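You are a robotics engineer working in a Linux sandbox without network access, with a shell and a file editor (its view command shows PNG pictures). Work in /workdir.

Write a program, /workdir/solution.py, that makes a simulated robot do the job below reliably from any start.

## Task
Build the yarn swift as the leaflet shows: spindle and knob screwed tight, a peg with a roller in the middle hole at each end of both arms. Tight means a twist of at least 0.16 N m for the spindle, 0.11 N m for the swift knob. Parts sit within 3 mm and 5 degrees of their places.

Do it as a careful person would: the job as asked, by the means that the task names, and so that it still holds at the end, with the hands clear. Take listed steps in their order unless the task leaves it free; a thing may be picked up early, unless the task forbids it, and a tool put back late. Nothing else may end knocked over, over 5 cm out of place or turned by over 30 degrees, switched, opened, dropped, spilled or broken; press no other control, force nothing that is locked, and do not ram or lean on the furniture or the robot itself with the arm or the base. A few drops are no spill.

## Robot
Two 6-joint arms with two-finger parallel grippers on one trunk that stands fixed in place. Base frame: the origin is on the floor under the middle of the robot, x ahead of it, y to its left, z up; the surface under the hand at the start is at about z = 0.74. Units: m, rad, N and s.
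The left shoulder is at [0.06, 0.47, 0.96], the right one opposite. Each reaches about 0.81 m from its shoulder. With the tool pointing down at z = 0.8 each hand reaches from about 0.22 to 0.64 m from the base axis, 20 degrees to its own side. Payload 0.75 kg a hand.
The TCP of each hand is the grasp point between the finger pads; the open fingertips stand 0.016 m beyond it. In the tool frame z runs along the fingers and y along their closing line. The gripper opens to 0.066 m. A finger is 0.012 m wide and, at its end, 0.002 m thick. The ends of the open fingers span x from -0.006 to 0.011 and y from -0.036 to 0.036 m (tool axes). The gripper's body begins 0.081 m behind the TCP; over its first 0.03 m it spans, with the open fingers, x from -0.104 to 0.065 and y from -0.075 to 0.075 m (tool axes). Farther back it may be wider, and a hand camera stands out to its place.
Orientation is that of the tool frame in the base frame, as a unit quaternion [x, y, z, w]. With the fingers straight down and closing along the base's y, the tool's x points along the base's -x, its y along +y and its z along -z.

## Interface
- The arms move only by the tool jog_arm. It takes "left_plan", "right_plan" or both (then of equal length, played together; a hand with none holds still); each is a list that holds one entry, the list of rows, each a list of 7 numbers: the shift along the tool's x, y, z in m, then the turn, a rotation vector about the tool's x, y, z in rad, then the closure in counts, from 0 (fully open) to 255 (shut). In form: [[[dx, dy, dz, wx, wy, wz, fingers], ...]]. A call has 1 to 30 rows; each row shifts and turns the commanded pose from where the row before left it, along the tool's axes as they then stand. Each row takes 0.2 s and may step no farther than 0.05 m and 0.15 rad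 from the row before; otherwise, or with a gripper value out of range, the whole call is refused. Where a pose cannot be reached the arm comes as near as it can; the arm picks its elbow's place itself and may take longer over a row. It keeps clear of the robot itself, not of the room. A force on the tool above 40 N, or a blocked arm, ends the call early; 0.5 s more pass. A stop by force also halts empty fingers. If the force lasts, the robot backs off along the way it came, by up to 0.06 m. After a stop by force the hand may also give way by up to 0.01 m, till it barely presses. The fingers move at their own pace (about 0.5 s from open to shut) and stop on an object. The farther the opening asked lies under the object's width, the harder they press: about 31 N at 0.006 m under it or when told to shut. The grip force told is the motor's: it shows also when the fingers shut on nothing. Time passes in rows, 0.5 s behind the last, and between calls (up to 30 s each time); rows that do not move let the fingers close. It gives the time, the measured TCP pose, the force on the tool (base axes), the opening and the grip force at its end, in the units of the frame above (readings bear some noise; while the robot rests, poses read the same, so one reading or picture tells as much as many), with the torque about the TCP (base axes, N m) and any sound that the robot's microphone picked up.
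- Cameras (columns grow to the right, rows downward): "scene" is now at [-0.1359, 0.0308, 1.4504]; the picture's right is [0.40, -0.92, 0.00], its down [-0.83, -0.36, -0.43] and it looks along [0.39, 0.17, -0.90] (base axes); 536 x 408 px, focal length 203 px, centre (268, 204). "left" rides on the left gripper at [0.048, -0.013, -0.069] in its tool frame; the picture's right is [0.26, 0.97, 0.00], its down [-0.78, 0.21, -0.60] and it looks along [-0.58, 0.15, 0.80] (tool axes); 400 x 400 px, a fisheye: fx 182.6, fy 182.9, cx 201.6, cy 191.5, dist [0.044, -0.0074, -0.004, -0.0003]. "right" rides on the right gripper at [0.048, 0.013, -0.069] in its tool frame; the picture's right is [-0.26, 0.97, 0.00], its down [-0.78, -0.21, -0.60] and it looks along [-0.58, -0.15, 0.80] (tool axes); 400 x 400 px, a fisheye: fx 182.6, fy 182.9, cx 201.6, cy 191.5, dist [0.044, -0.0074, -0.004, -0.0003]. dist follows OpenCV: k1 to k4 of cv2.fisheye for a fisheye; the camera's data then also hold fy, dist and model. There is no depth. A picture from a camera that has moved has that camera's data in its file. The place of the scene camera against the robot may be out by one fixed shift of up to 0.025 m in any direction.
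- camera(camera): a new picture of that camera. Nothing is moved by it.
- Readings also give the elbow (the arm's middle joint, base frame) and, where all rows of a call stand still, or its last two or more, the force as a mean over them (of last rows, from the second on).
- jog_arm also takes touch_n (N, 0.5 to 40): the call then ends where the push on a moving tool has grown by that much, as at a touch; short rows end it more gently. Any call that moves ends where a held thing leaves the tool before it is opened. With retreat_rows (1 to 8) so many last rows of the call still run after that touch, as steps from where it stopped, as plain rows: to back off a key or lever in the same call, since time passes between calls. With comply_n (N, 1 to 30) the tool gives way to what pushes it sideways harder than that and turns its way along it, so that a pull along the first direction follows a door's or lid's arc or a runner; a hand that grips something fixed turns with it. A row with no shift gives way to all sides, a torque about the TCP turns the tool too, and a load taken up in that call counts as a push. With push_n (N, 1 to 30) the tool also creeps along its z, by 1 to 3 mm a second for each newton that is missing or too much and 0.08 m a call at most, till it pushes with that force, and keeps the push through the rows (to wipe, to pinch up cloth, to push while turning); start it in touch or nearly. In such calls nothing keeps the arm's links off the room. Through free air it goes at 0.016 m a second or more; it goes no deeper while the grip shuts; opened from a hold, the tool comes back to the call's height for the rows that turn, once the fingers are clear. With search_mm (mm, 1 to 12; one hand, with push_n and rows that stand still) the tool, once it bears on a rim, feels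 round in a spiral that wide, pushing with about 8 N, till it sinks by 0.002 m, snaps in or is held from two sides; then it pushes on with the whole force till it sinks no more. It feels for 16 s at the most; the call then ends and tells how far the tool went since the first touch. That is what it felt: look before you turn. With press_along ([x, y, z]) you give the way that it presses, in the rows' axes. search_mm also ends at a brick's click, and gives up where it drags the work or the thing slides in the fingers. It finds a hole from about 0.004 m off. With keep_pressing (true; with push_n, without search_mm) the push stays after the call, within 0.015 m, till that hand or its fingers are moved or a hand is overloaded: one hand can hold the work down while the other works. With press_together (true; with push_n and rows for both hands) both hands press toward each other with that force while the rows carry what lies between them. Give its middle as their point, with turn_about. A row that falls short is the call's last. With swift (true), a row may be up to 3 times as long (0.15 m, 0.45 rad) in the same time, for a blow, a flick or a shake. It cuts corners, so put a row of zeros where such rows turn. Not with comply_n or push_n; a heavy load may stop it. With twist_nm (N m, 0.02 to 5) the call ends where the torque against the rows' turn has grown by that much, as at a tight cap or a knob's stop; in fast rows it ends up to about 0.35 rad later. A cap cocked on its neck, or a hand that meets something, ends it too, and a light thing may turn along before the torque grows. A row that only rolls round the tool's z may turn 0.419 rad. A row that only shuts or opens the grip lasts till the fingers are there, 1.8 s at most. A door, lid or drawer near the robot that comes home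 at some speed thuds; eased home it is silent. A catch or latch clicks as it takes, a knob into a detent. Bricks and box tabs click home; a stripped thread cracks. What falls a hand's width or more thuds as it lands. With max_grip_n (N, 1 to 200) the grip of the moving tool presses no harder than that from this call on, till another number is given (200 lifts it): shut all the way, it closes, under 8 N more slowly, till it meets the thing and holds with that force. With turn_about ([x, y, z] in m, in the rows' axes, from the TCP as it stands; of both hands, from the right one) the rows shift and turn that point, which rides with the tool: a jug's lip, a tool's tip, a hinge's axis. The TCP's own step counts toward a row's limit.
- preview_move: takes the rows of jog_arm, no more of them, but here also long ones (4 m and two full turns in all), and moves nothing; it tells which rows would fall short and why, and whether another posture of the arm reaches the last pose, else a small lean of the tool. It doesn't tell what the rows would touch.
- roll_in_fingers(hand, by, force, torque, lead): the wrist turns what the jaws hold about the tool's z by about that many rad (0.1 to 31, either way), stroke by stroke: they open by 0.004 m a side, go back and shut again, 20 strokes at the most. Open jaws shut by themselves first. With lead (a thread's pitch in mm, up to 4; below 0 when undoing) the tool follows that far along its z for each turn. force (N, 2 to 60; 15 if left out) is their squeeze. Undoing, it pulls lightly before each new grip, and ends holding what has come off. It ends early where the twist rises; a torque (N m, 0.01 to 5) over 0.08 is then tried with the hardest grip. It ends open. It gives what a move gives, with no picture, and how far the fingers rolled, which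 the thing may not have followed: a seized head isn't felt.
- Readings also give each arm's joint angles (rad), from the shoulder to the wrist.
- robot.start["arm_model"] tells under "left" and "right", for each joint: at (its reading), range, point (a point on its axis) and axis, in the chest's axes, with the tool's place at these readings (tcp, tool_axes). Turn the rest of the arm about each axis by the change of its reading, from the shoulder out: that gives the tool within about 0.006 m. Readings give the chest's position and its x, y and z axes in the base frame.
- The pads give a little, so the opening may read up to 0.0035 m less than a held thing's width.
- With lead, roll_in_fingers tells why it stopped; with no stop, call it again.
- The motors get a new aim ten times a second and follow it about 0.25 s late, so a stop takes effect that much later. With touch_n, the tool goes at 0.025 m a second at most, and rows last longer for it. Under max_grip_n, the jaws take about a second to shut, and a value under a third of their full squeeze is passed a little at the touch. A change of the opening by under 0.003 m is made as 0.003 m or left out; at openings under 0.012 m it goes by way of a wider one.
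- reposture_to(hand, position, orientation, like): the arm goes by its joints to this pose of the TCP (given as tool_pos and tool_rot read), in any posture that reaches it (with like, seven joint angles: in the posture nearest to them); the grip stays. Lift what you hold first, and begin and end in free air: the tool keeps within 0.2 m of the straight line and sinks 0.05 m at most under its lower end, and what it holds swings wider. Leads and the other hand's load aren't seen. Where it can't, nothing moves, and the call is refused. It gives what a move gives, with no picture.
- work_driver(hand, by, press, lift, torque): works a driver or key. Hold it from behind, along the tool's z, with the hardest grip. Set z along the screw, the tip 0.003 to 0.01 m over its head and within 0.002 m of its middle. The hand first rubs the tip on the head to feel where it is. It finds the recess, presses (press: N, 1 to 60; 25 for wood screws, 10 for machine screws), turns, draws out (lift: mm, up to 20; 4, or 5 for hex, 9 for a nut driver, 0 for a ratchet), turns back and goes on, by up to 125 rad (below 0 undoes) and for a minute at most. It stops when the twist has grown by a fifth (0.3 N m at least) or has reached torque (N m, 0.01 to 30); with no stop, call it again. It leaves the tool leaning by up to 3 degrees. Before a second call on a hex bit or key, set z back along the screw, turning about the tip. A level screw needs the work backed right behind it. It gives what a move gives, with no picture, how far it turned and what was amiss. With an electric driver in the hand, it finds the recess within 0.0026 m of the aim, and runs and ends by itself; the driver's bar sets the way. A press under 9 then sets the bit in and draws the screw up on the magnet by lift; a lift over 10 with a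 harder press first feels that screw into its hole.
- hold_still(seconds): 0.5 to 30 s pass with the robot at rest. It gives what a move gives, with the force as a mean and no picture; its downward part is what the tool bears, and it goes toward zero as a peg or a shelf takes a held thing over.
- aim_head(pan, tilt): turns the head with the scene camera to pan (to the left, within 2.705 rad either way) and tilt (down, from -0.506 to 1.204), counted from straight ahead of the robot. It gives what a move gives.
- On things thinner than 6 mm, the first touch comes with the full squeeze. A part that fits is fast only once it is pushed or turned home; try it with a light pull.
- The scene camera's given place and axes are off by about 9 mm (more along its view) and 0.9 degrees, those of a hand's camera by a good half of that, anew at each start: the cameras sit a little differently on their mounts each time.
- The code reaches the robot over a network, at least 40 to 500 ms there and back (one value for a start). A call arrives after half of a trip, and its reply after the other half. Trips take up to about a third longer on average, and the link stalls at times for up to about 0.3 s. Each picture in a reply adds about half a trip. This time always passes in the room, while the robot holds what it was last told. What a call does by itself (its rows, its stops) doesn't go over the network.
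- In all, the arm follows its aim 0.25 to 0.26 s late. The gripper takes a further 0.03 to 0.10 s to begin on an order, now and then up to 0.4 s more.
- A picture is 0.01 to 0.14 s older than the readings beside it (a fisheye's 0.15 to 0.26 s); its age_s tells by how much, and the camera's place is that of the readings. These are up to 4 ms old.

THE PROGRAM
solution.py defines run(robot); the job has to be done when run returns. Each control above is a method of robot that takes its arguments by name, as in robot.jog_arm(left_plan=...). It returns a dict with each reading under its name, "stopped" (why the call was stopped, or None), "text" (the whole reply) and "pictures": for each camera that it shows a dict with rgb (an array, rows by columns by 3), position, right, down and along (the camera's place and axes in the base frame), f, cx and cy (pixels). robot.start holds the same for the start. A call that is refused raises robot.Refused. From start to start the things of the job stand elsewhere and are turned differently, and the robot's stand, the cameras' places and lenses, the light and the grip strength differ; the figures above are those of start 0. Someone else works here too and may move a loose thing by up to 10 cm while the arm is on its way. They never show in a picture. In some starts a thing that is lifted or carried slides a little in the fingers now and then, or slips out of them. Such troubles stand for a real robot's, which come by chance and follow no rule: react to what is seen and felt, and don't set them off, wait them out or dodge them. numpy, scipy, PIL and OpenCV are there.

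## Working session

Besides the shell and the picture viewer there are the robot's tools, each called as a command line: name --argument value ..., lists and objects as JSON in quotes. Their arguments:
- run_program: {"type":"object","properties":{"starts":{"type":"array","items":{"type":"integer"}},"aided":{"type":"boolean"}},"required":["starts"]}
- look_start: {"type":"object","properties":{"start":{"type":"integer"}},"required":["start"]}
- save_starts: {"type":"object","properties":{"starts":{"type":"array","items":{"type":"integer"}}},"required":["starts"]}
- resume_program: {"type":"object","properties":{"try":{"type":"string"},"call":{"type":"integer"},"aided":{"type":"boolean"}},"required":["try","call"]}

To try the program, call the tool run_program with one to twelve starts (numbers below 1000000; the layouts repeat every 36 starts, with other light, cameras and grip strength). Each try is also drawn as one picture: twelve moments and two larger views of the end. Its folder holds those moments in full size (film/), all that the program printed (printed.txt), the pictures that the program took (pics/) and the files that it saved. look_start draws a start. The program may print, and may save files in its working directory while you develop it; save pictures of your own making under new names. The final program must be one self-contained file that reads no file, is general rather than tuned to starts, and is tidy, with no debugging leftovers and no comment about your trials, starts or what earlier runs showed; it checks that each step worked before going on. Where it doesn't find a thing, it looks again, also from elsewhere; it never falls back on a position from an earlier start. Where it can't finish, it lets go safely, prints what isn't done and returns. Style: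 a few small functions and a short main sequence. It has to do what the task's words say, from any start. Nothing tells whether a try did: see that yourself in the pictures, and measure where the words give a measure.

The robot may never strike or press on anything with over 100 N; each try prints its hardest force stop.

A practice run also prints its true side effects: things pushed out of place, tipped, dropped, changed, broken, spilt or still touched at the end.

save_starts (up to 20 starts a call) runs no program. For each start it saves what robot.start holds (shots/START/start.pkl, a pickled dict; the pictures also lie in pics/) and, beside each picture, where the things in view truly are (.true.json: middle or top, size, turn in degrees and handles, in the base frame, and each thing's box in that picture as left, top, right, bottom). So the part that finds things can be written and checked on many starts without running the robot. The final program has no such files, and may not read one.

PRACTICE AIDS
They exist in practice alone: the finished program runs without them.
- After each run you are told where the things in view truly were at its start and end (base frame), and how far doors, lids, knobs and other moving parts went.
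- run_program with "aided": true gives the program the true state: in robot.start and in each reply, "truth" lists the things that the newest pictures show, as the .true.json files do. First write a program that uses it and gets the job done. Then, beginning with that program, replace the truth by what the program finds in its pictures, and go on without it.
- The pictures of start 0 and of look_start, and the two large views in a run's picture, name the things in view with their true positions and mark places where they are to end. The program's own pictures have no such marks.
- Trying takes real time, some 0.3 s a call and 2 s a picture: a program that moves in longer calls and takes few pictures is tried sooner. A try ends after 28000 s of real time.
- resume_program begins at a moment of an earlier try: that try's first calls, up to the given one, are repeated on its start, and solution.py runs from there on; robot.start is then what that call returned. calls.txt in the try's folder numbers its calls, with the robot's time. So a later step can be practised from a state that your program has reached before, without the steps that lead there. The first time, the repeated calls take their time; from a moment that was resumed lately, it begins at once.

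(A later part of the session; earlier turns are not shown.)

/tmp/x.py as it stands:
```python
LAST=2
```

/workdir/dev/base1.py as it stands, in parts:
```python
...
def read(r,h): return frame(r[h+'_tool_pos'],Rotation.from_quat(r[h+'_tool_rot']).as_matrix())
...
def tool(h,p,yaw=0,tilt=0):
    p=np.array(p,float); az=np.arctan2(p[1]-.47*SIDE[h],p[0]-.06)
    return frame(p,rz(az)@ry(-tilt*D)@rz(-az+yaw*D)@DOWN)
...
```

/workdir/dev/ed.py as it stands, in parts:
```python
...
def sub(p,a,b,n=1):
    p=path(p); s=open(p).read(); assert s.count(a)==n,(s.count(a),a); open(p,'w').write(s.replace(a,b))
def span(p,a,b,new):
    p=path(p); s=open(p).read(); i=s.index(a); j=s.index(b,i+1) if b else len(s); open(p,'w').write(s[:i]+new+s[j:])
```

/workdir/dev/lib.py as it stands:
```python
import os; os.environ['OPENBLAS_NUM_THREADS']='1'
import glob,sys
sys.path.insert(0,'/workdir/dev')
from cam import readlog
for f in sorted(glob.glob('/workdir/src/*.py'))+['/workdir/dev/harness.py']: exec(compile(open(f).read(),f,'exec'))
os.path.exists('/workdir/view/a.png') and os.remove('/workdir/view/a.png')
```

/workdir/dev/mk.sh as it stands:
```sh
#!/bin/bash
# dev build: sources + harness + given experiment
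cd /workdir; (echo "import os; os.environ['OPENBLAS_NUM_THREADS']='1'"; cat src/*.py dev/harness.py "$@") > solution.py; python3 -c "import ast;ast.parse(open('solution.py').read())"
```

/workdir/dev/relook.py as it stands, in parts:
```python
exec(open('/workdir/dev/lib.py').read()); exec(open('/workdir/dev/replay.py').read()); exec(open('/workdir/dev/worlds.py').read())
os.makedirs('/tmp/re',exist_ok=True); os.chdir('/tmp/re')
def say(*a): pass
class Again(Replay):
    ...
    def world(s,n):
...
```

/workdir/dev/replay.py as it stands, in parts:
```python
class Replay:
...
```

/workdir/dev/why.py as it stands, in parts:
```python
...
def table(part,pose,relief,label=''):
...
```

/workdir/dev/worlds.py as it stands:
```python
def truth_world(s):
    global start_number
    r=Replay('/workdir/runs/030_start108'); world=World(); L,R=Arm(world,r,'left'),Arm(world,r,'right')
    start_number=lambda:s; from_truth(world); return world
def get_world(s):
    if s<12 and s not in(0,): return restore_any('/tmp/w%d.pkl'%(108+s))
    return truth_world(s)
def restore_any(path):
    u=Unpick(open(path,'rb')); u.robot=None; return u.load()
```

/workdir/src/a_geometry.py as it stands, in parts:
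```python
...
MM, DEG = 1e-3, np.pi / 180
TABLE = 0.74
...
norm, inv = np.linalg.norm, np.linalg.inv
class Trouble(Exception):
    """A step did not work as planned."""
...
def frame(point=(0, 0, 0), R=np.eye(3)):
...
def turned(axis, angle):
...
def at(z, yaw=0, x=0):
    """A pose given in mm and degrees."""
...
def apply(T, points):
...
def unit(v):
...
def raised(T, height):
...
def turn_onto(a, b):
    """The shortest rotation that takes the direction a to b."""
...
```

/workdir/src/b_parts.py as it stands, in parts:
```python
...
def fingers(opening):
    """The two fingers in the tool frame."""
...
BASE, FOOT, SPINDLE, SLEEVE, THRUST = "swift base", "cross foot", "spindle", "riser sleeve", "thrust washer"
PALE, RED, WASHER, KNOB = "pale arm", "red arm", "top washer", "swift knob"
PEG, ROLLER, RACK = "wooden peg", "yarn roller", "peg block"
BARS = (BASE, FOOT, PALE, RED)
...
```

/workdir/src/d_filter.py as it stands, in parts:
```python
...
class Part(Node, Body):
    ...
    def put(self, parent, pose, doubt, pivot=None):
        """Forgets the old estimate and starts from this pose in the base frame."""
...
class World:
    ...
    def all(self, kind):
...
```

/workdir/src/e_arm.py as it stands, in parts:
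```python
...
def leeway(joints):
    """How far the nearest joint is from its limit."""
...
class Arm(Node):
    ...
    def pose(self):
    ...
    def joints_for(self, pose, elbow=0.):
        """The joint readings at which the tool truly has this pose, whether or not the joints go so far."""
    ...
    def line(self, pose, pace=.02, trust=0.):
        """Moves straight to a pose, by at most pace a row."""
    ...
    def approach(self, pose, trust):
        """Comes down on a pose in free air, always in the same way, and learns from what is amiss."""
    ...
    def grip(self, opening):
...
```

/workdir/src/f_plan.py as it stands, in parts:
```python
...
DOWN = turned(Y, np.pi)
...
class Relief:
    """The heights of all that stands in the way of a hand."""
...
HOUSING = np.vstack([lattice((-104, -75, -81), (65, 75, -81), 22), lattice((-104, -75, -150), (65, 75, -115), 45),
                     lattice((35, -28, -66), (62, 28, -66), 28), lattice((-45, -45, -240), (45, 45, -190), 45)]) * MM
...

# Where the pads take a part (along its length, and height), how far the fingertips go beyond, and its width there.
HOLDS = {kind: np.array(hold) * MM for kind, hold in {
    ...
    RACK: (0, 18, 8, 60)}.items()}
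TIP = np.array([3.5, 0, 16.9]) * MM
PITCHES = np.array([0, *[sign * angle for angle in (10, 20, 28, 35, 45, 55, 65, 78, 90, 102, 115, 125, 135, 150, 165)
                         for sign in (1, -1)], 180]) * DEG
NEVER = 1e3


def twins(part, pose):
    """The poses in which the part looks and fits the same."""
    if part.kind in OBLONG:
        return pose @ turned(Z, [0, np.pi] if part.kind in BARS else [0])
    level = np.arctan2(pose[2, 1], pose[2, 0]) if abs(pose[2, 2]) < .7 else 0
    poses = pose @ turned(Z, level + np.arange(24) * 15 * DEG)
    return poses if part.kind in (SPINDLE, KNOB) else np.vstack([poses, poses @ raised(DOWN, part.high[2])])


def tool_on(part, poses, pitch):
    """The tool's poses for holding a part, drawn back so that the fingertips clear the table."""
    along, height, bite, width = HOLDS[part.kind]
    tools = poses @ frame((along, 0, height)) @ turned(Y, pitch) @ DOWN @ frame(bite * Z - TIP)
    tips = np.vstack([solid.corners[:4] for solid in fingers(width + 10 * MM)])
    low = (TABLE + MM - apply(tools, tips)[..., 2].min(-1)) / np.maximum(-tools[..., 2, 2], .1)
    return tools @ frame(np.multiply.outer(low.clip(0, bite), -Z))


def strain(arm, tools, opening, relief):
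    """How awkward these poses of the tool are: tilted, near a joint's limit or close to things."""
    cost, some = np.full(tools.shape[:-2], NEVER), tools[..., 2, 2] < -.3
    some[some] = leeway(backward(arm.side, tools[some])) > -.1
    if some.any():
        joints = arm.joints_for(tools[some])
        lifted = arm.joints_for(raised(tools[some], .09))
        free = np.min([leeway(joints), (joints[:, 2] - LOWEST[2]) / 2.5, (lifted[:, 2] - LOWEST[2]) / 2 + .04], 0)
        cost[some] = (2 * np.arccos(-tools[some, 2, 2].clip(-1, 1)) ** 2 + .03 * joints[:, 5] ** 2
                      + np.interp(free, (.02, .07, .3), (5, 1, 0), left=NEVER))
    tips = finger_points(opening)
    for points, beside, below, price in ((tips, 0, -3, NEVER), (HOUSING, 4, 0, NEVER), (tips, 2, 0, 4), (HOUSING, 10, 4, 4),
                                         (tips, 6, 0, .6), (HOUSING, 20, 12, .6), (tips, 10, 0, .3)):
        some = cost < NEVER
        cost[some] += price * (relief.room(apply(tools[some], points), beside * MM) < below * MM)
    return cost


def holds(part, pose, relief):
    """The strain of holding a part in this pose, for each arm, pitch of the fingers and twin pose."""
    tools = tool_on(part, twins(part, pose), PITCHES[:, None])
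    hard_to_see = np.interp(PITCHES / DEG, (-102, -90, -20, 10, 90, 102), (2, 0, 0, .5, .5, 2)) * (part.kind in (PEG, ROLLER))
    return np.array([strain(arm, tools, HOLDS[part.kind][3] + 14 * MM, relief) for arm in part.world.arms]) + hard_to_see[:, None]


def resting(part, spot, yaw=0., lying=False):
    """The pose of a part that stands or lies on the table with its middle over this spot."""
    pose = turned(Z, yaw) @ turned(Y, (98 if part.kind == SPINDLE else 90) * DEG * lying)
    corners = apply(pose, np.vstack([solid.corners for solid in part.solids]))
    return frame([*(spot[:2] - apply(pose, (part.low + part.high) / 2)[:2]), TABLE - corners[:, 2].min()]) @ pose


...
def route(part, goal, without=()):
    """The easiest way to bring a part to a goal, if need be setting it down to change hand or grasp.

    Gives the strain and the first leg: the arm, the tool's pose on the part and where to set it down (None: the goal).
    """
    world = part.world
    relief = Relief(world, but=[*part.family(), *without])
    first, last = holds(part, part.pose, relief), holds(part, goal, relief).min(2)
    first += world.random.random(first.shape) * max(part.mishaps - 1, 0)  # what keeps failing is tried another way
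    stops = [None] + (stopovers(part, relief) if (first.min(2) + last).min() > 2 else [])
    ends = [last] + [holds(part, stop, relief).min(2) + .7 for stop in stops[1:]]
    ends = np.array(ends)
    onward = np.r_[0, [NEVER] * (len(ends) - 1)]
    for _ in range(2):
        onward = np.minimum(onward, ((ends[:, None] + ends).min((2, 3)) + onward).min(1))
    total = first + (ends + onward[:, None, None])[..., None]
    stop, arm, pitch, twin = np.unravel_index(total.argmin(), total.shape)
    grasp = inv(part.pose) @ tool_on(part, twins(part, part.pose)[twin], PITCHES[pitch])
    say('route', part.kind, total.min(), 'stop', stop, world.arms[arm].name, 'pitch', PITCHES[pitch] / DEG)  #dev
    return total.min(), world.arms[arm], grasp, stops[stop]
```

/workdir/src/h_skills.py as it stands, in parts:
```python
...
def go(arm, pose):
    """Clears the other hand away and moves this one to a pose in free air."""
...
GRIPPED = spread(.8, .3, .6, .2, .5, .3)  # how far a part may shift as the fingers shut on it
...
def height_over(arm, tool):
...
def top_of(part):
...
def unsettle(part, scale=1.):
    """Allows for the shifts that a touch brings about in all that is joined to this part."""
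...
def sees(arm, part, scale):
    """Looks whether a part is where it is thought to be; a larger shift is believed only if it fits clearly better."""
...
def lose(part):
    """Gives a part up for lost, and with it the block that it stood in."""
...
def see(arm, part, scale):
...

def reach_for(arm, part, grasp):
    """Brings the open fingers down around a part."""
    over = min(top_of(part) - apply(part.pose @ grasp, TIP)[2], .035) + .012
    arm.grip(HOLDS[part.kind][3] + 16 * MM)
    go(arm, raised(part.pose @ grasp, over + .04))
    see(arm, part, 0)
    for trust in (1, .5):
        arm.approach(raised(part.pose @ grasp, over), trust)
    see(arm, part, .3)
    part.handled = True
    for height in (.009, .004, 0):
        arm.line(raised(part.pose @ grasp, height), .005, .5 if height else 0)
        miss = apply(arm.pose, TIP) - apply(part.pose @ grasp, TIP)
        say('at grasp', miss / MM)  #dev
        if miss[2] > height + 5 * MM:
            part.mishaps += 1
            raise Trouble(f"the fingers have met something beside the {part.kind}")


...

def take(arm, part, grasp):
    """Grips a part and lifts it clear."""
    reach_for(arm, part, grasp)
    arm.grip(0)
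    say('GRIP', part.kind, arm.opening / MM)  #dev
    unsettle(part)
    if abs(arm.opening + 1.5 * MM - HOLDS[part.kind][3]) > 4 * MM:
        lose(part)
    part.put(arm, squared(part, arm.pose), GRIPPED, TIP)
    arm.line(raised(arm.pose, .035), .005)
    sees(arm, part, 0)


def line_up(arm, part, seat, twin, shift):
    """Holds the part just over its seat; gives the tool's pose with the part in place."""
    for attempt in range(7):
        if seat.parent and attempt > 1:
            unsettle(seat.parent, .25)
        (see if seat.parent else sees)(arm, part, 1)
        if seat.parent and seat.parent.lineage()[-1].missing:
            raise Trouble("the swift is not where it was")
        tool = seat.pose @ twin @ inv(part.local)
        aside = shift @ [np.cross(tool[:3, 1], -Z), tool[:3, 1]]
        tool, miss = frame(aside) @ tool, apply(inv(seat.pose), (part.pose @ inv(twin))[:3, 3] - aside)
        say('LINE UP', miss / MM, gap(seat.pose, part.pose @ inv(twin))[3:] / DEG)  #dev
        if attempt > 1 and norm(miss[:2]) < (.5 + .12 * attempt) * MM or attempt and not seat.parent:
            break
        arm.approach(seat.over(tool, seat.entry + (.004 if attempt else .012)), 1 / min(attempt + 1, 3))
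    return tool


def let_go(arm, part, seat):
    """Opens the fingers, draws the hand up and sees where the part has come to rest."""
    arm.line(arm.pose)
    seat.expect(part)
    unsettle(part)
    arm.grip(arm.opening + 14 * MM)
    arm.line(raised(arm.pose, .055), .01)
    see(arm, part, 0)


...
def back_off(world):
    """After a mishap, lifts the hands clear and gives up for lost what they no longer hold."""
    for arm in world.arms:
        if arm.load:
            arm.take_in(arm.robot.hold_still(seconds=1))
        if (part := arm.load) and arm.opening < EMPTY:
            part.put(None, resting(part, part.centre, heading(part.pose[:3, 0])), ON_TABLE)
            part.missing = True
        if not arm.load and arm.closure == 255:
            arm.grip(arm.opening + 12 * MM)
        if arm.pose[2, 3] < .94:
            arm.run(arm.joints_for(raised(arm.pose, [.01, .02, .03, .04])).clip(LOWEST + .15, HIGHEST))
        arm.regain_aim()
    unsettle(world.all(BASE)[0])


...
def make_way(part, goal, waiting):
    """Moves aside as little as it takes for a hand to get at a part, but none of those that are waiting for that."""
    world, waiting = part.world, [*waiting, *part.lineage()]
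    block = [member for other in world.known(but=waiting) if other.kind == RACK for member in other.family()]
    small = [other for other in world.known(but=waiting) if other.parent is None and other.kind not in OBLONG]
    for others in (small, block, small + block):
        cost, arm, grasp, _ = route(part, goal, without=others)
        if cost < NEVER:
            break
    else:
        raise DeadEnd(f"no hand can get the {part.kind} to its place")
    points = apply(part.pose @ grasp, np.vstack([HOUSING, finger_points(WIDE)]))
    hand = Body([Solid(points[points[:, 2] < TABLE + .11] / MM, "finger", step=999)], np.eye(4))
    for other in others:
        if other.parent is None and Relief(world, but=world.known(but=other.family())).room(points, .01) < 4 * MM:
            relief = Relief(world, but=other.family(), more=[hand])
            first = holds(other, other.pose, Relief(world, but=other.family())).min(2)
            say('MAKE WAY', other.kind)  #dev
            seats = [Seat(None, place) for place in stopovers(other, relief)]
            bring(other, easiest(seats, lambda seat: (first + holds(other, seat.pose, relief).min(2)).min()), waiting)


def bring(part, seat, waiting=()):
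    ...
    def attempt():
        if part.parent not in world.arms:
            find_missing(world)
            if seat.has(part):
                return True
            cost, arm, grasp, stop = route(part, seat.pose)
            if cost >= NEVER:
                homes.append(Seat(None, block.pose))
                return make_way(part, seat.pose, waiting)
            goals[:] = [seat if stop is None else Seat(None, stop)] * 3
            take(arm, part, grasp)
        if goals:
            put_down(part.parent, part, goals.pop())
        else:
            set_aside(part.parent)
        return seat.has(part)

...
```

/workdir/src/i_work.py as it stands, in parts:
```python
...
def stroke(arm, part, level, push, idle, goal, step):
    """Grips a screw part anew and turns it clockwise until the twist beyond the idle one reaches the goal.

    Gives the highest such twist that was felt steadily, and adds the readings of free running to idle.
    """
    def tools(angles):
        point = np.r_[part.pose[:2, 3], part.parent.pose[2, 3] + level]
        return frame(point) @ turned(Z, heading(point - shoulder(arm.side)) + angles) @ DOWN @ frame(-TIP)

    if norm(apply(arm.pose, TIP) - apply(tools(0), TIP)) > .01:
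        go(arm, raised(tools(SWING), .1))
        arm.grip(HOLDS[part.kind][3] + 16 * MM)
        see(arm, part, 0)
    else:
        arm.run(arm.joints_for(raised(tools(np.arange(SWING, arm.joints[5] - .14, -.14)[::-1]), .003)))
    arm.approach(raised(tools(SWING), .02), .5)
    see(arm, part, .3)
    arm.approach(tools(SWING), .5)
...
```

View /workdir/view/a.png

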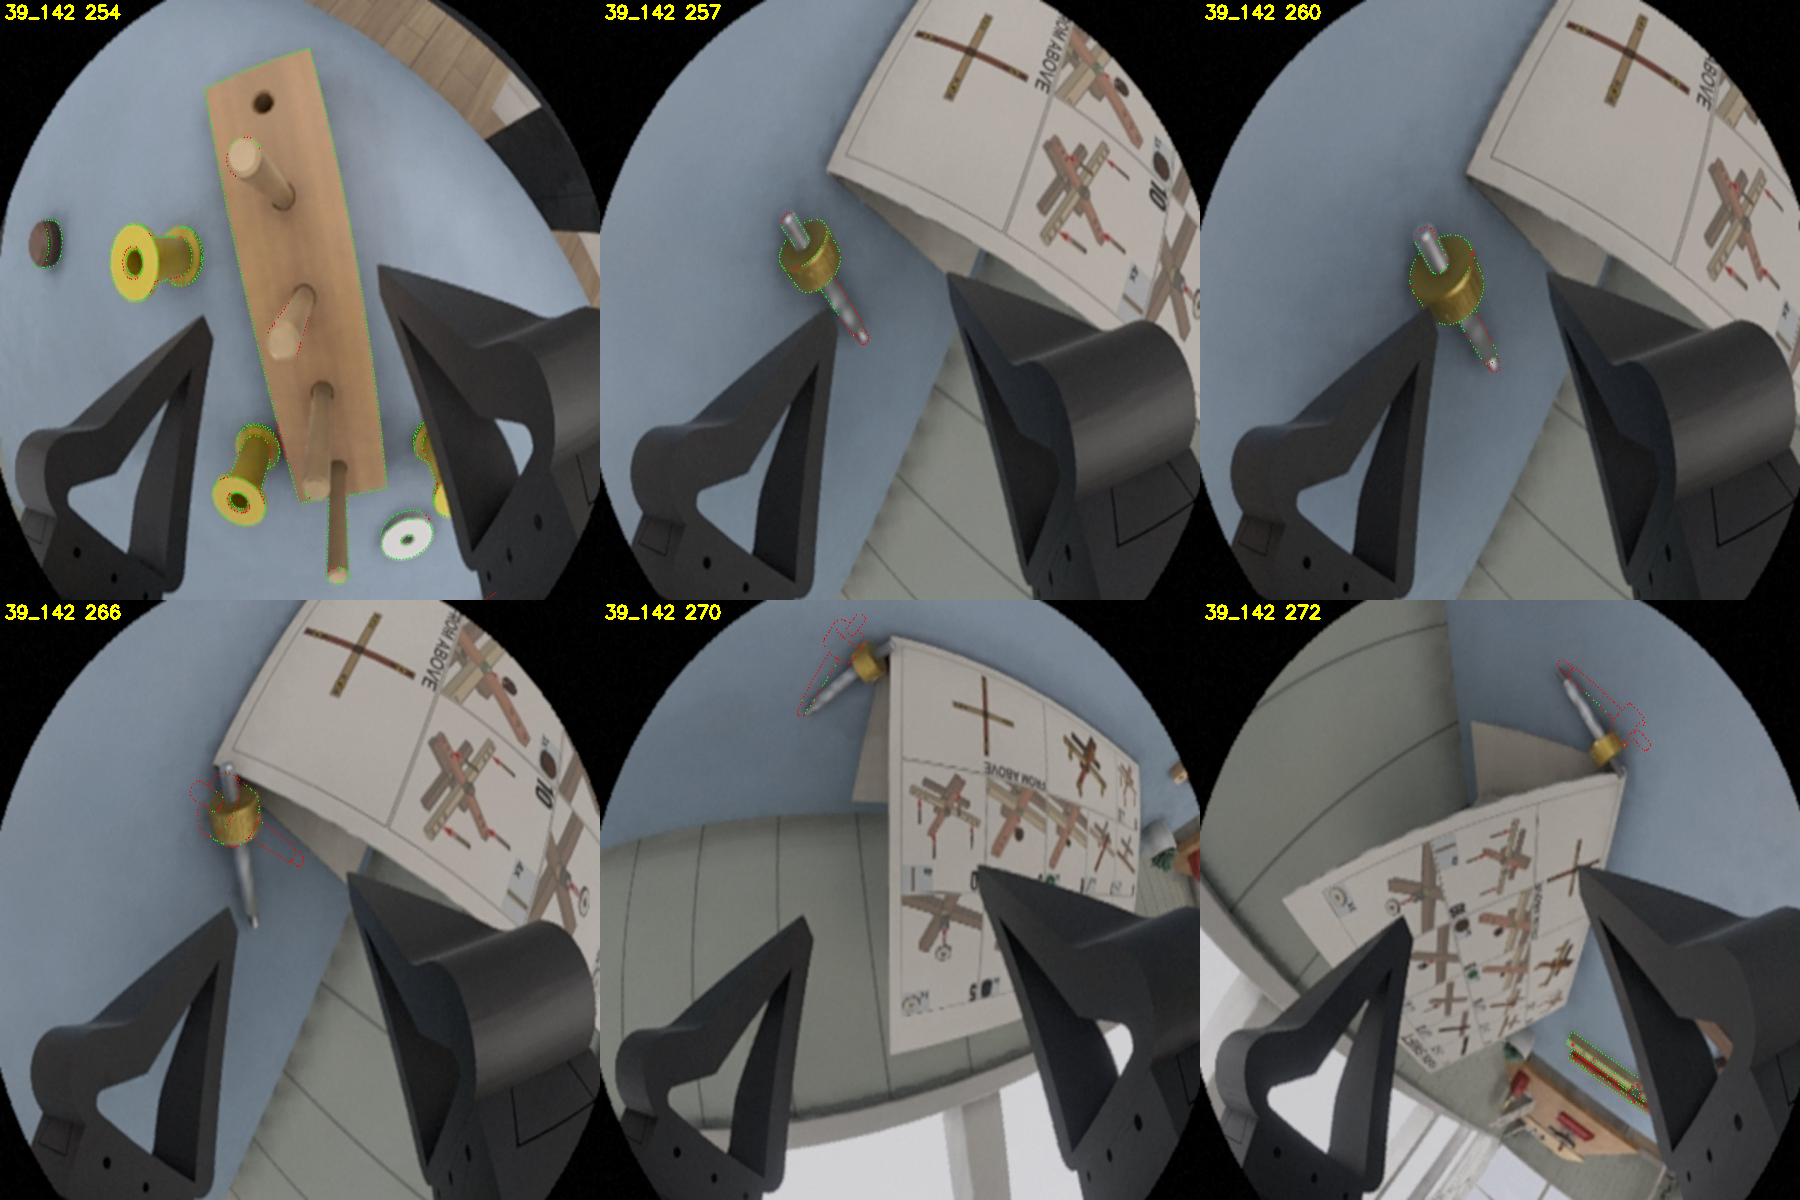

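```bash
cd /workdir && sed -n 1,60p dev/harness.py | cut -c1-220; cat dev/why.py | cut -c1-200
```

```text
# ================================================================ development harness
import pickle, os, time, sys, traceback
np.set_printoptions(precision=1, suppress=True, linewidth=200)
class DEV: out=None; n=0; t=0; rgb=None; pic=0; notes=[]; truth={}; save=True; view=None
def say(*a):
    if DEV.out is None: DEV.out=open('log.txt','w')
    print('[%d %.0f]'%(DEV.n,DEV.t),*[round(float(x),3) if isinstance(x,(float,np.floating)) else x for x in a],file=DEV.out,flush=True)
def note(view,edges,found):
    if not DEV.save: return
    if DEV.view is not view: DEV.view=view; DEV.notes=[]
    DEV.notes.append((view.project(edges['point']),found)); k=3
    im=cv2.resize(((DEV.rgb/255.)**.8*255).astype(np.uint8)[:330,:,::-1],None,fx=k,fy=k,interpolation=cv2.INTER_CUBIC)
    for P,F in DEV.notes:
        for p,f in zip(np.round((P+.5)*k-.5).astype(int).tolist(),F): cv2.circle(im,p,1,(0,255,0) if f>.4 else (0,0,255),-1)
    os.makedirs('o',exist_ok=True); cv2.imwrite('o/%04d.jpg'%DEV.pic,im,[cv2.IMWRITE_JPEG_QUALITY,85])
class Logged:
    def __init__(s,robot):
        s._r=robot; s.start=robot.start; s.Refused=robot.Refused; s._f=open('log.pkl','wb'); s._keep('start',{},robot.start)
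    def _keep(s,name,kw,r):
        DEV.t=r.get('t',DEV.t); r=dict(r)
        if name=='camera':
            c=kw['camera']; DEV.rgb=r['pictures'][c]['rgb']; DEV.pic=DEV.n
            r['pictures']={c:{**r['pictures'][c],'rgb':cv2.imencode('.png',DEV.rgb)[1]}}
        if r.get('truth'): DEV.truth=r['truth']
        pickle.dump((name,kw,r),s._f); s._f.flush()
    def __getattr__(s,name):
        if name.startswith('_'): raise AttributeError(name)
        def call(**kw):
            r=getattr(s._r,name)(**kw); DEV.n+=1; s._keep(name,kw,r)
            more={k:v for k,v in kw.items() if not k.endswith('_plan')}
            extra=[l for l in r['text'].split('\n') if l and not l.startswith(('left_','right_','chest','head','t:','left joints','right joints','stopped'))]
            if name!='camera' and (more or extra or r['stopped']): say('CALL',name,more,r['stopped'],' | '.join(extra)[:500])
            return r
        return call
    def __reduce__(s): return (str,('robot',))
def mm(step): return np.r_[step[:3]/MM,step[3:]/DEG]
class Pick(pickle.Pickler):
    def persistent_id(s,o):
        if isinstance(o,Logged): return 'robot'
        if isinstance(o,type) and globals().get(o.__name__) is o and o.__module__==__name__: return 'class:'+o.__name__
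        if isinstance(o,View): return 'none'
        if isinstance(o,np.ndarray) and o.shape==GRID and getattr(DEV,'share',0):
            f=os.path.abspath('c/map%08x.npy'%__import__('zlib').crc32(o.tobytes()))
            os.path.exists(f) or np.save(f,o if o.dtype==bool else o.astype(np.float32)); return 'map:'+f
        if isinstance(o,list):
            for k,v in SHAPES.items():
                if v is o: return 'shape:'+k
class Unpick(pickle.Unpickler):
    def persistent_load(s,p):
        return s.robot if p=='robot' else None if p=='none' else np.load(p[4:]) if p[:4]=='map:' else globals()[p[6:]] if p[:5]=='class' else SHAPES[p[6:]]
def checkpoint(state,label=''):
    os.makedirs('c',exist_ok=True); say('CHECKPOINT',label)
    with open('c/%04d.pkl'%DEV.n,'wb') as f: Pick(f,1).dump(state)
def restore(path,robot):
    u=Unpick(open(path,'rb')); u.robot=robot; DEV.n=int(path[-8:-4]); return u.load()
def true_pose(t):
    if t['tilt']>45:
        R=rot(Z*t['yaw']*DEG)@rot(X*t['tilt']*DEG)
    else: R=rot(Z*t['yaw']*DEG)
exec(open('/workdir/dev/relook.py').read())
def show_map(relief,marks=(),name='/workdir/view/a.png'):
    H=relief.widened[0]; im=cv2.applyColorMap((np.sqrt((H-TABLE).clip(0,.3)/.3)*255).astype(np.uint8),cv2.COLORMAP_VIRIDIS)
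    for p in marks: cv2.circle(im,tuple(cells(p).tolist()),1,(0,0,255),-1)
    im=np.ascontiguousarray(im[200:950,100:550].transpose(1,0,2)[::-1,::-1]); return im
def table(part,pose,relief,label=''):
    h=holds(part,pose,relief).min(2); o=np.argsort(PITCHES)
    for a in (0,1): print(label,'LR'[a],' '.join('%d:%.1f'%(round(PITCHES[k]/DEG),h[a,k]) for k in o if h[a,k]<NEVER))
def resee(run,n,kind,scale=0,k=0):
    A=Again(run); w=A.world(n-1); arm=w.arms[A.log[n][1]['camera']=='right']; A.i=n-1; part=w.all(kind)[k]
    r=sees(arm,part,scale); print(run,n,r,[(p.kind[:6],round(p.shown),round(float(p.found),2)) for p in w.known() if p.shown>8]); return w,part
```

```bash
cd /workdir && cat dev/relook.py | cut -c1-200; cat > /tmp/a.py <<'E'
exec(open('/workdir/dev/why.py').read())
A=Again('039_start142')
np.set_printoptions(precision=3)
for n in range(255,267):
    name,kw,r=A.log[n]
    if name!='camera': print(n,name,np.round(r['right_tool_pos'],4),r['right_contact_force'],r['right_joint angles'],r['right_grip_width'])
w=A.world(259); a=w.arms[1]; print(a.pose, a.sag, w.all(SPINDLE)[0].pose)
E
python3 /tmp/a.py
```

```text
exec(open('/workdir/dev/lib.py').read()); exec(open('/workdir/dev/replay.py').read()); exec(open('/workdir/dev/worlds.py').read())
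os.makedirs('/tmp/re',exist_ok=True); os.chdir('/tmp/re')
def say(*a): pass
class Again(Replay):
    def __init__(s,name,first=0):
        s.dir=glob.glob('/workdir/runs/'+name)[0]; Replay.__init__(s,s.dir); s.log=[None]*first+s.log
    def world(s,n):
        w=restore_any(s.dir+'/c/%04d.pkl'%n)
        for a in w.arms: a.robot=s
        for p in w.parts: p.mishaps=0; p.built_in=getattr(p,'built_in',False)
        w.table=w.table>0 if hasattr(w,'table') else w.backdrop<TABLE+MM
        return w
    def look(s,w,n):
        arm=w.arms[s.log[n][1]['camera']=='right']; k=n-1
        while s.log[k][0]=='camera': k-=1
        for a in w.arms: a.take_in(s.log[k][2])
        s.i=n-1; return arm,_look(arm)
    def truth(s,n,name):
        for k in range(n,0,-1):
            t=[t for t in s.log[k][2].get('truth') or [] if t['name']==name]
            if t: return t
def tilt(p): return np.degrees(np.arccos(p.pose[2,2]))
255 jog_arm [ 0.34  -0.239  0.819] [0.4, -0.1, -1.3] [0.731, 0.504, 0.0, 1.742, -0.082, 1.248, 0.002] 0.0439
256 jog_arm [ 0.697 -0.169  0.825] [2.0, 1.0, 0.9] [0.412, 0.99, 0.0, 0.956, 0.258, 0.419, 0.946] 0.0439
258 jog_arm [ 0.695 -0.169  0.784] [-5.0, -2.4, 1.9] [0.412, 1.068, 0.0, 0.948, 0.33, 0.358, 0.852] 0.0439
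259 jog_arm [ 0.697 -0.169  0.789] [-6.6, -3.0, 1.7] [0.412, 1.058, 0.0, 0.955, 0.321, 0.346, 0.864] 0.0439
261 jog_arm [ 0.697 -0.169  0.772] [-5.8, -2.0, 2.1] [0.412, 1.093, 0.0, 0.944, 0.342, 0.325, 0.829] 0.0439
262 jog_arm [ 0.698 -0.169  0.768] [-6.5, -1.7, 2.5] [0.41, 1.107, 0.0, 0.927, 0.344, 0.332, 0.826] 0.0439
263 jog_arm [ 0.7   -0.168  0.768] [-8.8, -3.0, 4.7] [0.41, 1.117, 0.0, 0.908, 0.339, 0.337, 0.826] 0.0439
264 jog_arm [ 0.702 -0.167  0.809] [7.1, 3.0, -2.8] [0.412, 1.04, 0.0, 0.916, 0.274, 0.398, 0.892] 0.0439
265 jog_arm [ 0.7   -0.169  0.831] [8.0, 3.2, -2.4] [0.408, 0.986, 0.0, 0.953, 0.278, 0.403, 0.899] 0.0439
[[-0.685  0.407  0.604  0.7  ]
 [ 0.702  0.59   0.399 -0.169]
 [-0.194  0.697 -0.69   0.794]
 [ 0.     0.     0.     1.   ]] [ 0.003 -0.013 -0.01  -0.011 -0.004  0.011] [[-0.103  0.468  0.878  0.685]
 [ 0.046  0.884 -0.466 -0.148]
 [-0.994 -0.008 -0.113  0.757]
 [ 0.     0.     0.     1.   ]]
```

```bash
cd /workdir && cat > /tmp/a.py <<'E'
exec(open('/workdir/dev/why.py').read())
A=Again('039_start142')
np.set_printoptions(precision=2)
m=A.log[0][2]['arm_model']['right']
print([j['range'] for j in m['joints']] if 'joints' in m else m)
w=A.world(256); a=w.arms[1]; s=w.all(SPINDLE)[0]
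print(a.local[6:]); pose=s.pose; print(pose)
level=np.arctan2(pose[2,1],pose[2,0])
for yaw in (0,10,20):
  print('yaw',yaw)
  c=apply(pose,.026*Z); P=frame(c)@turned(Z,yaw*DEG)@frame(-c)@pose
  for roll in (15,22.5,30,37.5,45):
    out=[]
    for pitch in (-102,-115,-125,-135,-143,-150):
        best=None
        for r in (roll,-roll,180+roll,180-roll):
          for sg in (1,-1):
            T=P@turned(Z,level+r*DEG)@frame((0,0,.026))@turned(Y,sg*pitch*DEG)@DOWN@frame(.004*Z-TIP)
            if T[2,2]>-.3: continue
            j=a.joints_for(T); lw=leeway(j)
            tips=apply(T,np.vstack([x.corners[:4] for x in fingers(.036)]))[:,2].min()-TABLE
            ho=apply(T,HOUSING)[:,2].min()-TABLE
            if best is None or lw+ho>best[0]+best[2]: best=(lw,tips,ho,j[2])
        out.append('%5.2f/%4.1f/%3.0f'%(best[0],best[1]/MM,best[2]/MM))
    print(roll,*out)
E
python3 /tmp/a.py
```

```text
{'at': [0.69743, 0.08727, 0.0, 1.41529, -0.00035, 1.66208, 0.69394], 'range': [[-3.05433, 3.05433], [-1.81514, 1.22173], [0.0, 0.0], [0.03491, 3.10669], [-3.05433, 3.05433], [-1.8326, 2.19911], [-3.05433, 3.05433]], 'point': [[0.06, -0.47, -0.048], [0.06, -0.47, 0.0], [0.06, -0.47, 0.0], [0.1255, -0.4151, 0.2937], [0.2784, -0.287, 0.3073], [0.3549, -0.2229, 0.3142], [0.3531, -0.2245, 0.2094]], 'axis': [[0.0, 0.0, 1.0], [-0.6423, 0.7665, 0.0], [0.0, 0.0, 0.0], [-0.6423, 0.7665, 0.0], [0.7647, 0.6408, 0.0683], [-0.6423, 0.7665, -0.0004], [-0.0174, -0.0151, -0.9997]], 'slides': [False, False, False, False, False, False, False], 'tcp': [0.3515, -0.2259, 0.1145], 'tool_axes': [[-0.9999, -0.0025, 0.0166], [-0.0028, 0.9999, -0.015], [-0.0166, -0.0151, -0.9997]]}
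[-0.01 -0.01 -0.    0.06  0.01 -0.05 -0.01  0.   -0.01  0.    0.    0.  ]
[[-0.11  0.47  0.88  0.69]
 [ 0.06  0.88 -0.47 -0.15]
 [-0.99 -0.   -0.12  0.76]
 [ 0.    0.    0.    1.  ]]
yaw 0
15 -0.18/ 4.8/ 78 -0.19/ 3.9/ 62 -0.21/ 3.4/ 47 -0.24/ 3.1/ 30 -0.27/ 2.9/ 15 -0.30/ 2.9/  2
22.5 -0.19/ 2.6/ 68 -0.20/ 1.7/ 51 -0.15/ 1.3/ 17 -0.11/ 0.9/ 20 -0.12/ 0.8/  6 -0.17/ 0.8/ -7
30 -0.21/ 0.6/ 54 -0.06/-0.2/ 27 -0.01/-0.7/ 25 -0.01/-1.0/ 10 -0.04/-1.1/ -3 -0.10/-1.2/-15
37.5 -0.12/-1.1/ 38  0.03/-1.9/ 16  0.06/-2.4/ 14  0.05/-2.7/  0  0.01/-2.8/-12 -0.05/-2.8/-23
45 -0.02/-2.6/ 25  0.07/-3.3/ 14  0.07/-3.7/  3  0.07/-4.0/ -9  0.03/-4.2/-20 -0.03/-4.2/-30
yaw 10
15 -0.18/ 4.8/ 78 -0.19/ 3.9/ 62 -0.21/ 3.4/ 47 -0.11/ 3.1/ 30 -0.07/ 2.9/ 15 -0.08/ 2.9/  2
22.5 -0.19/ 2.6/ 68 -0.20/ 1.7/ 51 -0.06/ 1.3/ 17 -0.01/ 0.9/ 20 -0.00/ 0.8/  6 -0.02/ 0.8/ -7
30 -0.21/ 0.6/ 54 -0.08/-0.2/ 27  0.02/-0.7/ 25  0.05/-1.0/ 10  0.04/-1.1/ -3  0.01/-1.2/-15
37.5 -0.23/-1.1/ 41  0.01/-1.9/ 16  0.07/-2.4/ 14  0.08/-2.7/  0  0.07/-2.8/-12  0.03/-2.8/-23
45 -0.15/-2.6/ 25  0.05/-3.3/  6  0.08/-3.7/  3 -0.01/-4.0/ -9  0.07/-4.1/-42  0.03/-4.1/-55
yaw 20
15 -0.18/ 4.8/ 78 -0.19/ 3.9/ 62 -0.21/ 3.4/ 47 -0.02/ 3.1/ 30  0.02/ 2.9/ 15  0.02/ 2.9/  2
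22.5 -0.19/ 2.6/ 68 -0.20/ 1.7/ 51 -0.03/ 1.3/ 17  0.04/ 0.9/ 20  0.06/ 0.8/  6  0.05/ 0.8/ -7
30 -0.21/ 0.6/ 54 -0.16/-0.2/ 27  0.03/-0.6/  7  0.07/-1.0/ 10  0.08/-1.1/ -3  0.07/-1.2/-15
37.5 -0.23/-1.1/ 41 -0.05/-1.9/ 16  0.04/-2.4/ 14  0.04/-2.7/  0  0.01/-2.8/-12 -0.02/-2.8/-23
45 -0.25/-2.6/ 27 -0.02/-3.3/  6  0.06/-3.7/  3 -0.04/-4.0/ -9 -0.32/-4.2/-20 -0.35/-4.2/-30
```

```bash
cd /workdir && mkdir -p old/ctx9 && cp src/*.py old/ctx9/ && cat dev/ed.py && grep -n "HOLDS\|tool_on\|PITCHES" src/*.py dev/*.py | cut -c1-170 && sed -n 1,200p src/a_geometry.py
```

```text
def path(p): return p if p[0]=='/' else '/workdir/'+p if '/' in p else __import__('glob').glob('/workdir/src/%s*'%p)[0]
def sub(p,a,b,n=1):
    p=path(p); s=open(p).read(); assert s.count(a)==n,(s.count(a),a); open(p,'w').write(s.replace(a,b))
def span(p,a,b,new):
    p=path(p); s=open(p).read(); i=s.index(a); j=s.index(b,i+1) if b else len(s); open(p,'w').write(s[:i]+new+s[j:])
src/f_plan.py:88:HOLDS = {kind: np.array(hold) * MM for kind, hold in {
src/f_plan.py:93:PITCHES = np.array([0, *[sign * angle for angle in (10, 20, 28, 35, 45, 55, 65, 78, 90, 102, 115, 125, 135, 150, 165)
src/f_plan.py:107:def tool_on(part, poses, pitch):
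src/f_plan.py:109:    along, height, bite, width = HOLDS[part.kind]
src/f_plan.py:136:    tools = tool_on(part, twins(part, pose), PITCHES[:, None])
src/f_plan.py:137:    hard_to_see = np.interp(PITCHES / DEG, (-102, -90, -20, 10, 90, 102), (2, 0, 0, .5, .5, 2)) * (part.kind in (PEG, ROLLER))
src/f_plan.py:138:    return np.array([strain(arm, tools, HOLDS[part.kind][3] + 14 * MM, relief) for arm in part.world.arms]) + hard_to_see[:, None]
src/f_plan.py:190:    grasp = inv(part.pose) @ tool_on(part, twins(part, part.pose)[twin], PITCHES[pitch])
src/f_plan.py:191:    say('route', part.kind, total.min(), 'stop', stop, world.arms[arm].name, 'pitch', PITCHES[pitch] / DEG)  #dev
src/h_skills.py:213:    arm.grip(HOLDS[part.kind][3] + 16 * MM)
src/h_skills.py:231:    along, height = HOLDS[part.kind][:2]
src/h_skills.py:244:    if abs(arm.opening + 1.5 * MM - HOLDS[part.kind][3]) > 4 * MM:
src/i_work.py:17:        arm.grip(HOLDS[part.kind][3] + 16 * MM)
src/i_work.py:38:    arm.grip(HOLDS[part.kind][3] + 16 * MM)
dev/why.py:7:    h=holds(part,pose,relief).min(2); o=np.argsort(PITCHES)
dev/why.py:8:    for a in (0,1): print(label,'LR'[a],' '.join('%d:%.1f'%(round(PITCHES[k]/DEG),h[a,k]) for k in o if h[a,k]<NEVER))
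"""Builds the yarn swift of the leaflet.

The hand cameras find the parts by colour and then follow them by their outlines.
One Kalman filter holds the places of all parts together with the errors of the
arms and of the camera mounts, so every move is aimed by what was last seen.
"""
import itertools

import cv2
import numpy as np
from scipy.spatial import ConvexHull
from scipy.spatial.transform import Rotation

MM, DEG = 1e-3, np.pi / 180
TABLE = 0.74
X, Y, Z = np.eye(3)
norm, inv = np.linalg.norm, np.linalg.inv


class Trouble(Exception):
    """A step did not work as planned."""


class DeadEnd(Exception):
    """Trying again will not help."""


# ---------------------------------------------------------------- geometry

def rot(vector):
    """The rotation matrix for a rotation vector; like its neighbours it also takes stacks."""
    return Rotation.from_rotvec(np.reshape(vector, (-1, 3))).as_matrix().reshape(*np.shape(vector), 3)


def frame(point=(0, 0, 0), R=np.eye(3)):
    T = np.zeros((*np.broadcast_shapes(np.shape(point)[:-1], R.shape[:-2]), 4, 4))
    T[..., :3, :3], T[..., :3, 3], T[..., 3, 3] = R, point, 1
    return T


def turned(axis, angle):
    return frame(R=rot(np.multiply.outer(angle, axis)))


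def at(z, yaw=0, x=0):
    """A pose given in mm and degrees."""
    return frame((x * MM, 0, z * MM)) @ turned(Z, yaw * DEG)


def apply(T, points):
    return points @ T[..., :3, :3].swapaxes(-1, -2) + (T[..., None, :3, 3] if T.ndim > 2 else T[:3, 3])


def unit(v):
    return v / (norm(v, axis=-1, keepdims=True) + 1e-12)


def raised(T, height):
    return frame(np.multiply.outer(height, Z)) @ T


def nudge(T, step):
    """Shifts T by step[:3] and turns it about its own origin by step[3:]."""
    return frame(T[..., :3, 3] + step[..., :3], rot(step[..., 3:]) @ T[..., :3, :3])


def gap(A, B):
    """The step that nudges A onto B."""
    return np.r_[B[:3, 3] - A[:3, 3], Rotation.from_matrix(B[:3, :3] @ A[:3, :3].T).as_rotvec()]


def between(A, B, pace):
    """Poses from just after A to B, at most pace (and three times as many rad) apart."""
    step = gap(A, B)
    count = int(max(norm(step[:3]), norm(step[3:]) / 3) / pace) + 1
    return nudge(A, np.outer(np.arange(1, count + 1) / count, step))


def about(point, R=np.eye(3)):
    """Turns a step about this point, in the axes R, into a step about the origin."""
    x, y, z = point
    M = np.zeros((6, 6))
    M[:3, :3] = M[3:, 3:] = R
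    M[:3, 3:] = np.array([[0, -z, y], [z, 0, -x], [-y, x, 0]]) @ R
    return M


def spread(x, y, z, rx, ry, rz):
    """Standard deviations of a pose, given in mm and degrees."""
    return np.array([x * MM, y * MM, z * MM, rx * DEG, ry * DEG, rz * DEG])


def heading(v):
    return np.arctan2(v[1], v[0])


def wrap(angle, period=2 * np.pi):
    return (angle + period / 2) % period - period / 2


def turn_onto(a, b):
    """The shortest rotation that takes the direction a to b."""
    axis = np.cross(a, b)
    return rot(unit(axis) * np.arctan2(norm(axis), a @ b))
```

```bash
cd /workdir && cat > /tmp/e.py <<'E'
exec(open('/workdir/dev/ed.py').read())
span('f_','# Where the pads take a part','def twins','''TIP = np.array([3.5, 0, 16.9]) * MM
PITCHES = np.array([0, *[sign * angle for angle in (10, 20, 28, 35, 45, 55, 65, 78, 90, 102, 115, 125, 135, 150, 165)
                         for sign in (1, -1)], 180]) * DEG
NEVER = 1e3


class Hold:
    """Where the pads take a part, how far the fingertips go beyond, its width there, and the prices of some pitches."""

    def __init__(self, along, height, bite, width, prices=((0, 0),)):
        self.point, self.bite, self.width = np.array([along, 0, height]) * MM, bite * MM, width * MM
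        self.prices = np.interp(PITCHES / DEG, *zip(*prices))[:, None]


HARD_TO_SEE = (-102, 2), (-90, 0), (-20, 0), (10, .5), (90, .5), (102, 2)
BY_THE_STUB = Hold(0, 8, 4, 8, ((-102, 1.5), (-101, NEVER), (101, NEVER), (102, 1.5)))
HOLDS = {
    **dict.fromkeys(BARS, [Hold(33, 10, 5, 28)]), SPINDLE: [Hold(0, 26, 6, 28), BY_THE_STUB], SLEEVE: [Hold(0, 10, 6, 26)],
    THRUST: [Hold(0, 5, 4, 44)], WASHER: [Hold(0, 5, 4, 26)], KNOB: [Hold(0, 9, 6, 34)], RACK: [Hold(0, 18, 8, 60)],
    PEG: [Hold(0, 58, 7, 10, HARD_TO_SEE)], ROLLER: [Hold(0, 49, 9, 32, HARD_TO_SEE)]}


''')
span('f_','def tool_on','def strain','''def tool_on(hold, poses, pitch):
    """The tool's poses for holding a part that has these poses, drawn back so that the fingertips clear the table."""
    tools = poses @ frame(hold.point) @ turned(Y, pitch) @ DOWN @ frame(hold.bite * Z - TIP)
    tips = np.vstack([solid.corners[:4] for solid in fingers(hold.width + 10 * MM)])
    low = (TABLE + MM - apply(tools, tips)[..., 2].min(-1)) / np.maximum(-tools[..., 2, 2], .1)
    return tools @ frame(np.multiply.outer(low.clip(0, hold.bite), -Z))


''')
span('f_','def holds(','def resting','''def holds(part, pose, relief):
    """The strain of holding a part in this pose, for each arm, each hold at each pitch, and each twin pose."""
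    poses = twins(part, pose)
    return np.hstack([[strain(arm, tool_on(hold, poses, PITCHES[:, None]), hold.width + 14 * MM, relief) + hold.prices
                       for arm in part.world.arms] for hold in HOLDS[part.kind]])


''')
sub('f_',"the arm, the tool's pose on the part and where to set it down (None: the goal).","the arm, the hold, the tool's pose on the part and the stopover, if any.")
span('f_','    stop, arm, pitch, twin = np.unravel',None,'''    stop, arm, way, twin = np.unravel_index(total.argmin(), total.shape)
    hold, pitch = HOLDS[part.kind][way // len(PITCHES)], PITCHES[way % len(PITCHES)]
    grasp = inv(part.pose) @ tool_on(hold, twins(part, part.pose)[twin], pitch)
    say('route', part.kind, total.min(), 'stop', stop, world.arms[arm].name, 'pitch', pitch / DEG, 'width', hold.width / MM)  #dev
    return total.min(), world.arms[arm], hold, grasp, stops[stop]


''')
span('h_','def reach_for','def line_up','''def withdrawn(tool, height):
    """A pose of the tool raised along its pads."""
    across = tool[:3, 1]
    return frame(np.multiply.outer(height, unit(Z - across[2] * across))) @ tool


def reach_for(arm, part, hold, grasp):
    """Brings the open fingers down around a part."""
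    over = min(top_of(part) - apply(part.pose @ grasp, TIP)[2], .035) + .012
    arm.grip(hold.width + 16 * MM)
    go(arm, raised(part.pose @ grasp, over + .04))
    see(arm, part, 0)
    for trust in (1, .5):
        arm.approach(withdrawn(part.pose @ grasp, over), trust)
    see(arm, part, .3)
    part.handled = True
    for height in (.009, .004, 0):
        arm.line(withdrawn(part.pose @ grasp, height), .005, .5 if height else 0)
        say('at grasp', (apply(arm.pose, TIP) - apply(part.pose @ grasp, TIP)) / MM)  #dev
        if height_over(arm, part.pose @ grasp) > height + 5 * MM:
            part.mishaps += 1
            raise Trouble(f"the fingers have met something beside the {part.kind}")


def squared(part, hold, tool):
    """The pose of a part once the shutting pads have centred it and turned its long axis their way."""
    across, axis = tool[:3, 1], part.pose[:3, 0 if hold.point[0] else 2]
    held = min(apply(part.pose, hold.point * [(1, 1, 1), (-1, 1, 1)]), key=lambda point: norm(point - tool[:3, 3]))
    turn = turn_onto(axis, unit(axis - axis @ across * across))
    return frame(held - (held - tool[:3, 3]) @ across * across, turn) @ frame(-held) @ part.pose


def take(arm, part, hold, grasp):
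    """Grips a part and lifts it clear."""
    reach_for(arm, part, hold, grasp)
    arm.grip(0)
    say('GRIP', part.kind, arm.opening / MM)  #dev
    unsettle(part)
    if abs(arm.opening + 1.5 * MM - hold.width) > 4 * MM:
        lose(part)
    part.put(arm, squared(part, hold, arm.pose), GRIPPED, TIP)
    arm.line(raised(arm.pose, .035), .005)
    sees(arm, part, 0)


''')
sub('h_','''    arm.line(raised(arm.pose, .055), .01)
    see(arm, part, 0)''','''    arm.line(withdrawn(arm.pose, .055), .01)
    see(arm, part, 0)''')
sub('h_','raised(arm.pose, [.01, .02, .03, .04])','withdrawn(arm.pose, [.01, .02, .03, .04])')
sub('h_','cost, arm, grasp, _ = route(part, goal, without=others)','cost, *_, grasp, _ = route(part, goal, without=others)')
sub('h_','cost, arm, grasp, stop = route','cost, arm, hold, grasp, stop = route')
sub('h_','take(arm, part, grasp)\n        if goals','take(arm, part, hold, grasp)\n        if goals')
sub('i_','HOLDS[part.kind][3] + 16 * MM','loose',2)
sub('i_','''    if norm(apply(arm.pose, TIP) - apply(tools(0), TIP)) > .01:''','''    loose = HOLDS[part.kind][0].width + 16 * MM
    if norm(apply(arm.pose, TIP) - apply(tools(0), TIP)) > .01:''')
sub('dev/why.py',"o=np.argsort(PITCHES)","o=np.argsort(PITCHES); o=np.concatenate([o+len(o)*k for k in range(h.shape[1]//len(o))])")
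sub('dev/why.py',"PITCHES[k]/DEG","PITCHES[k%len(PITCHES)]/DEG")
E
python3 /tmp/e.py && cat > /tmp/a.py <<'E'
exec(open('/workdir/dev/why.py').read())
def say(*a): print(*a)
A=Again('039_start142')
np.set_printoptions(precision=2)
for n in (221,253):
    w=A.world(n); a=w.arms[1]; s=w.all(SPINDLE)[0]
    table(s,s.pose,Relief(w,but=[s]))
    c,arm,hold,g,stop=route(s,w.all(BASE)[0].pose@at(7)); T=s.pose@g; print(T,arm.joints_for(T),arm.joints_for(withdrawn(T,.03)))
    if stop is not None: print(stop@g)
E
python3 /tmp/a.py
```

```text
 L 
 R 
route spindle 1000.904828815078 stop 0 left pitch 0.0 width 28.0
[[-0.11 -0.51 -0.85  0.72]
 [ 0.07 -0.86  0.51 -0.17]
 [-0.99  0.    0.13  0.76]
 [ 0.    0.    0.    1.  ]] [ 0.71  1.58  0.2   1.43  2.89 -1.88] [ 0.71  1.55  0.2   1.55  2.9  -1.76]
 L 
 R -115:7.2 115:7.9 -135:6.6 -125:5.0 -115:3.6 -102:6.9 102:5.5 115:4.3 125:5.4
route spindle 12.089687644499787 stop 8 right pitch -115.0 width 8.0
[[-0.68  0.41  0.6   0.69]
 [ 0.7   0.58  0.4  -0.16]
 [-0.19  0.7  -0.69  0.77]
 [ 0.    0.    0.    1.  ]] [0.44 1.08 1.01 0.37 0.27 0.84] [0.42 0.97 1.16 0.49 0.24 0.7 ]
[[ 0.45 -0.57 -0.69  0.35]
 [-0.88 -0.43 -0.22  0.06]
 [-0.17  0.7  -0.69  0.77]
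 [ 0.    0.    0.    1.  ]]
```

```bash
cd /workdir && sed -i 's/((-102, 1.5), (-101, NEVER), (101, NEVER), (102, 1.5))/((-102, 1.2), (-101, NEVER), (101, NEVER), (102, 1.2))/' src/f_plan.py && echo "LAST=3" > /tmp/x.py && bash dev/mk.sh /tmp/x.py
```

```text
(no output)
```

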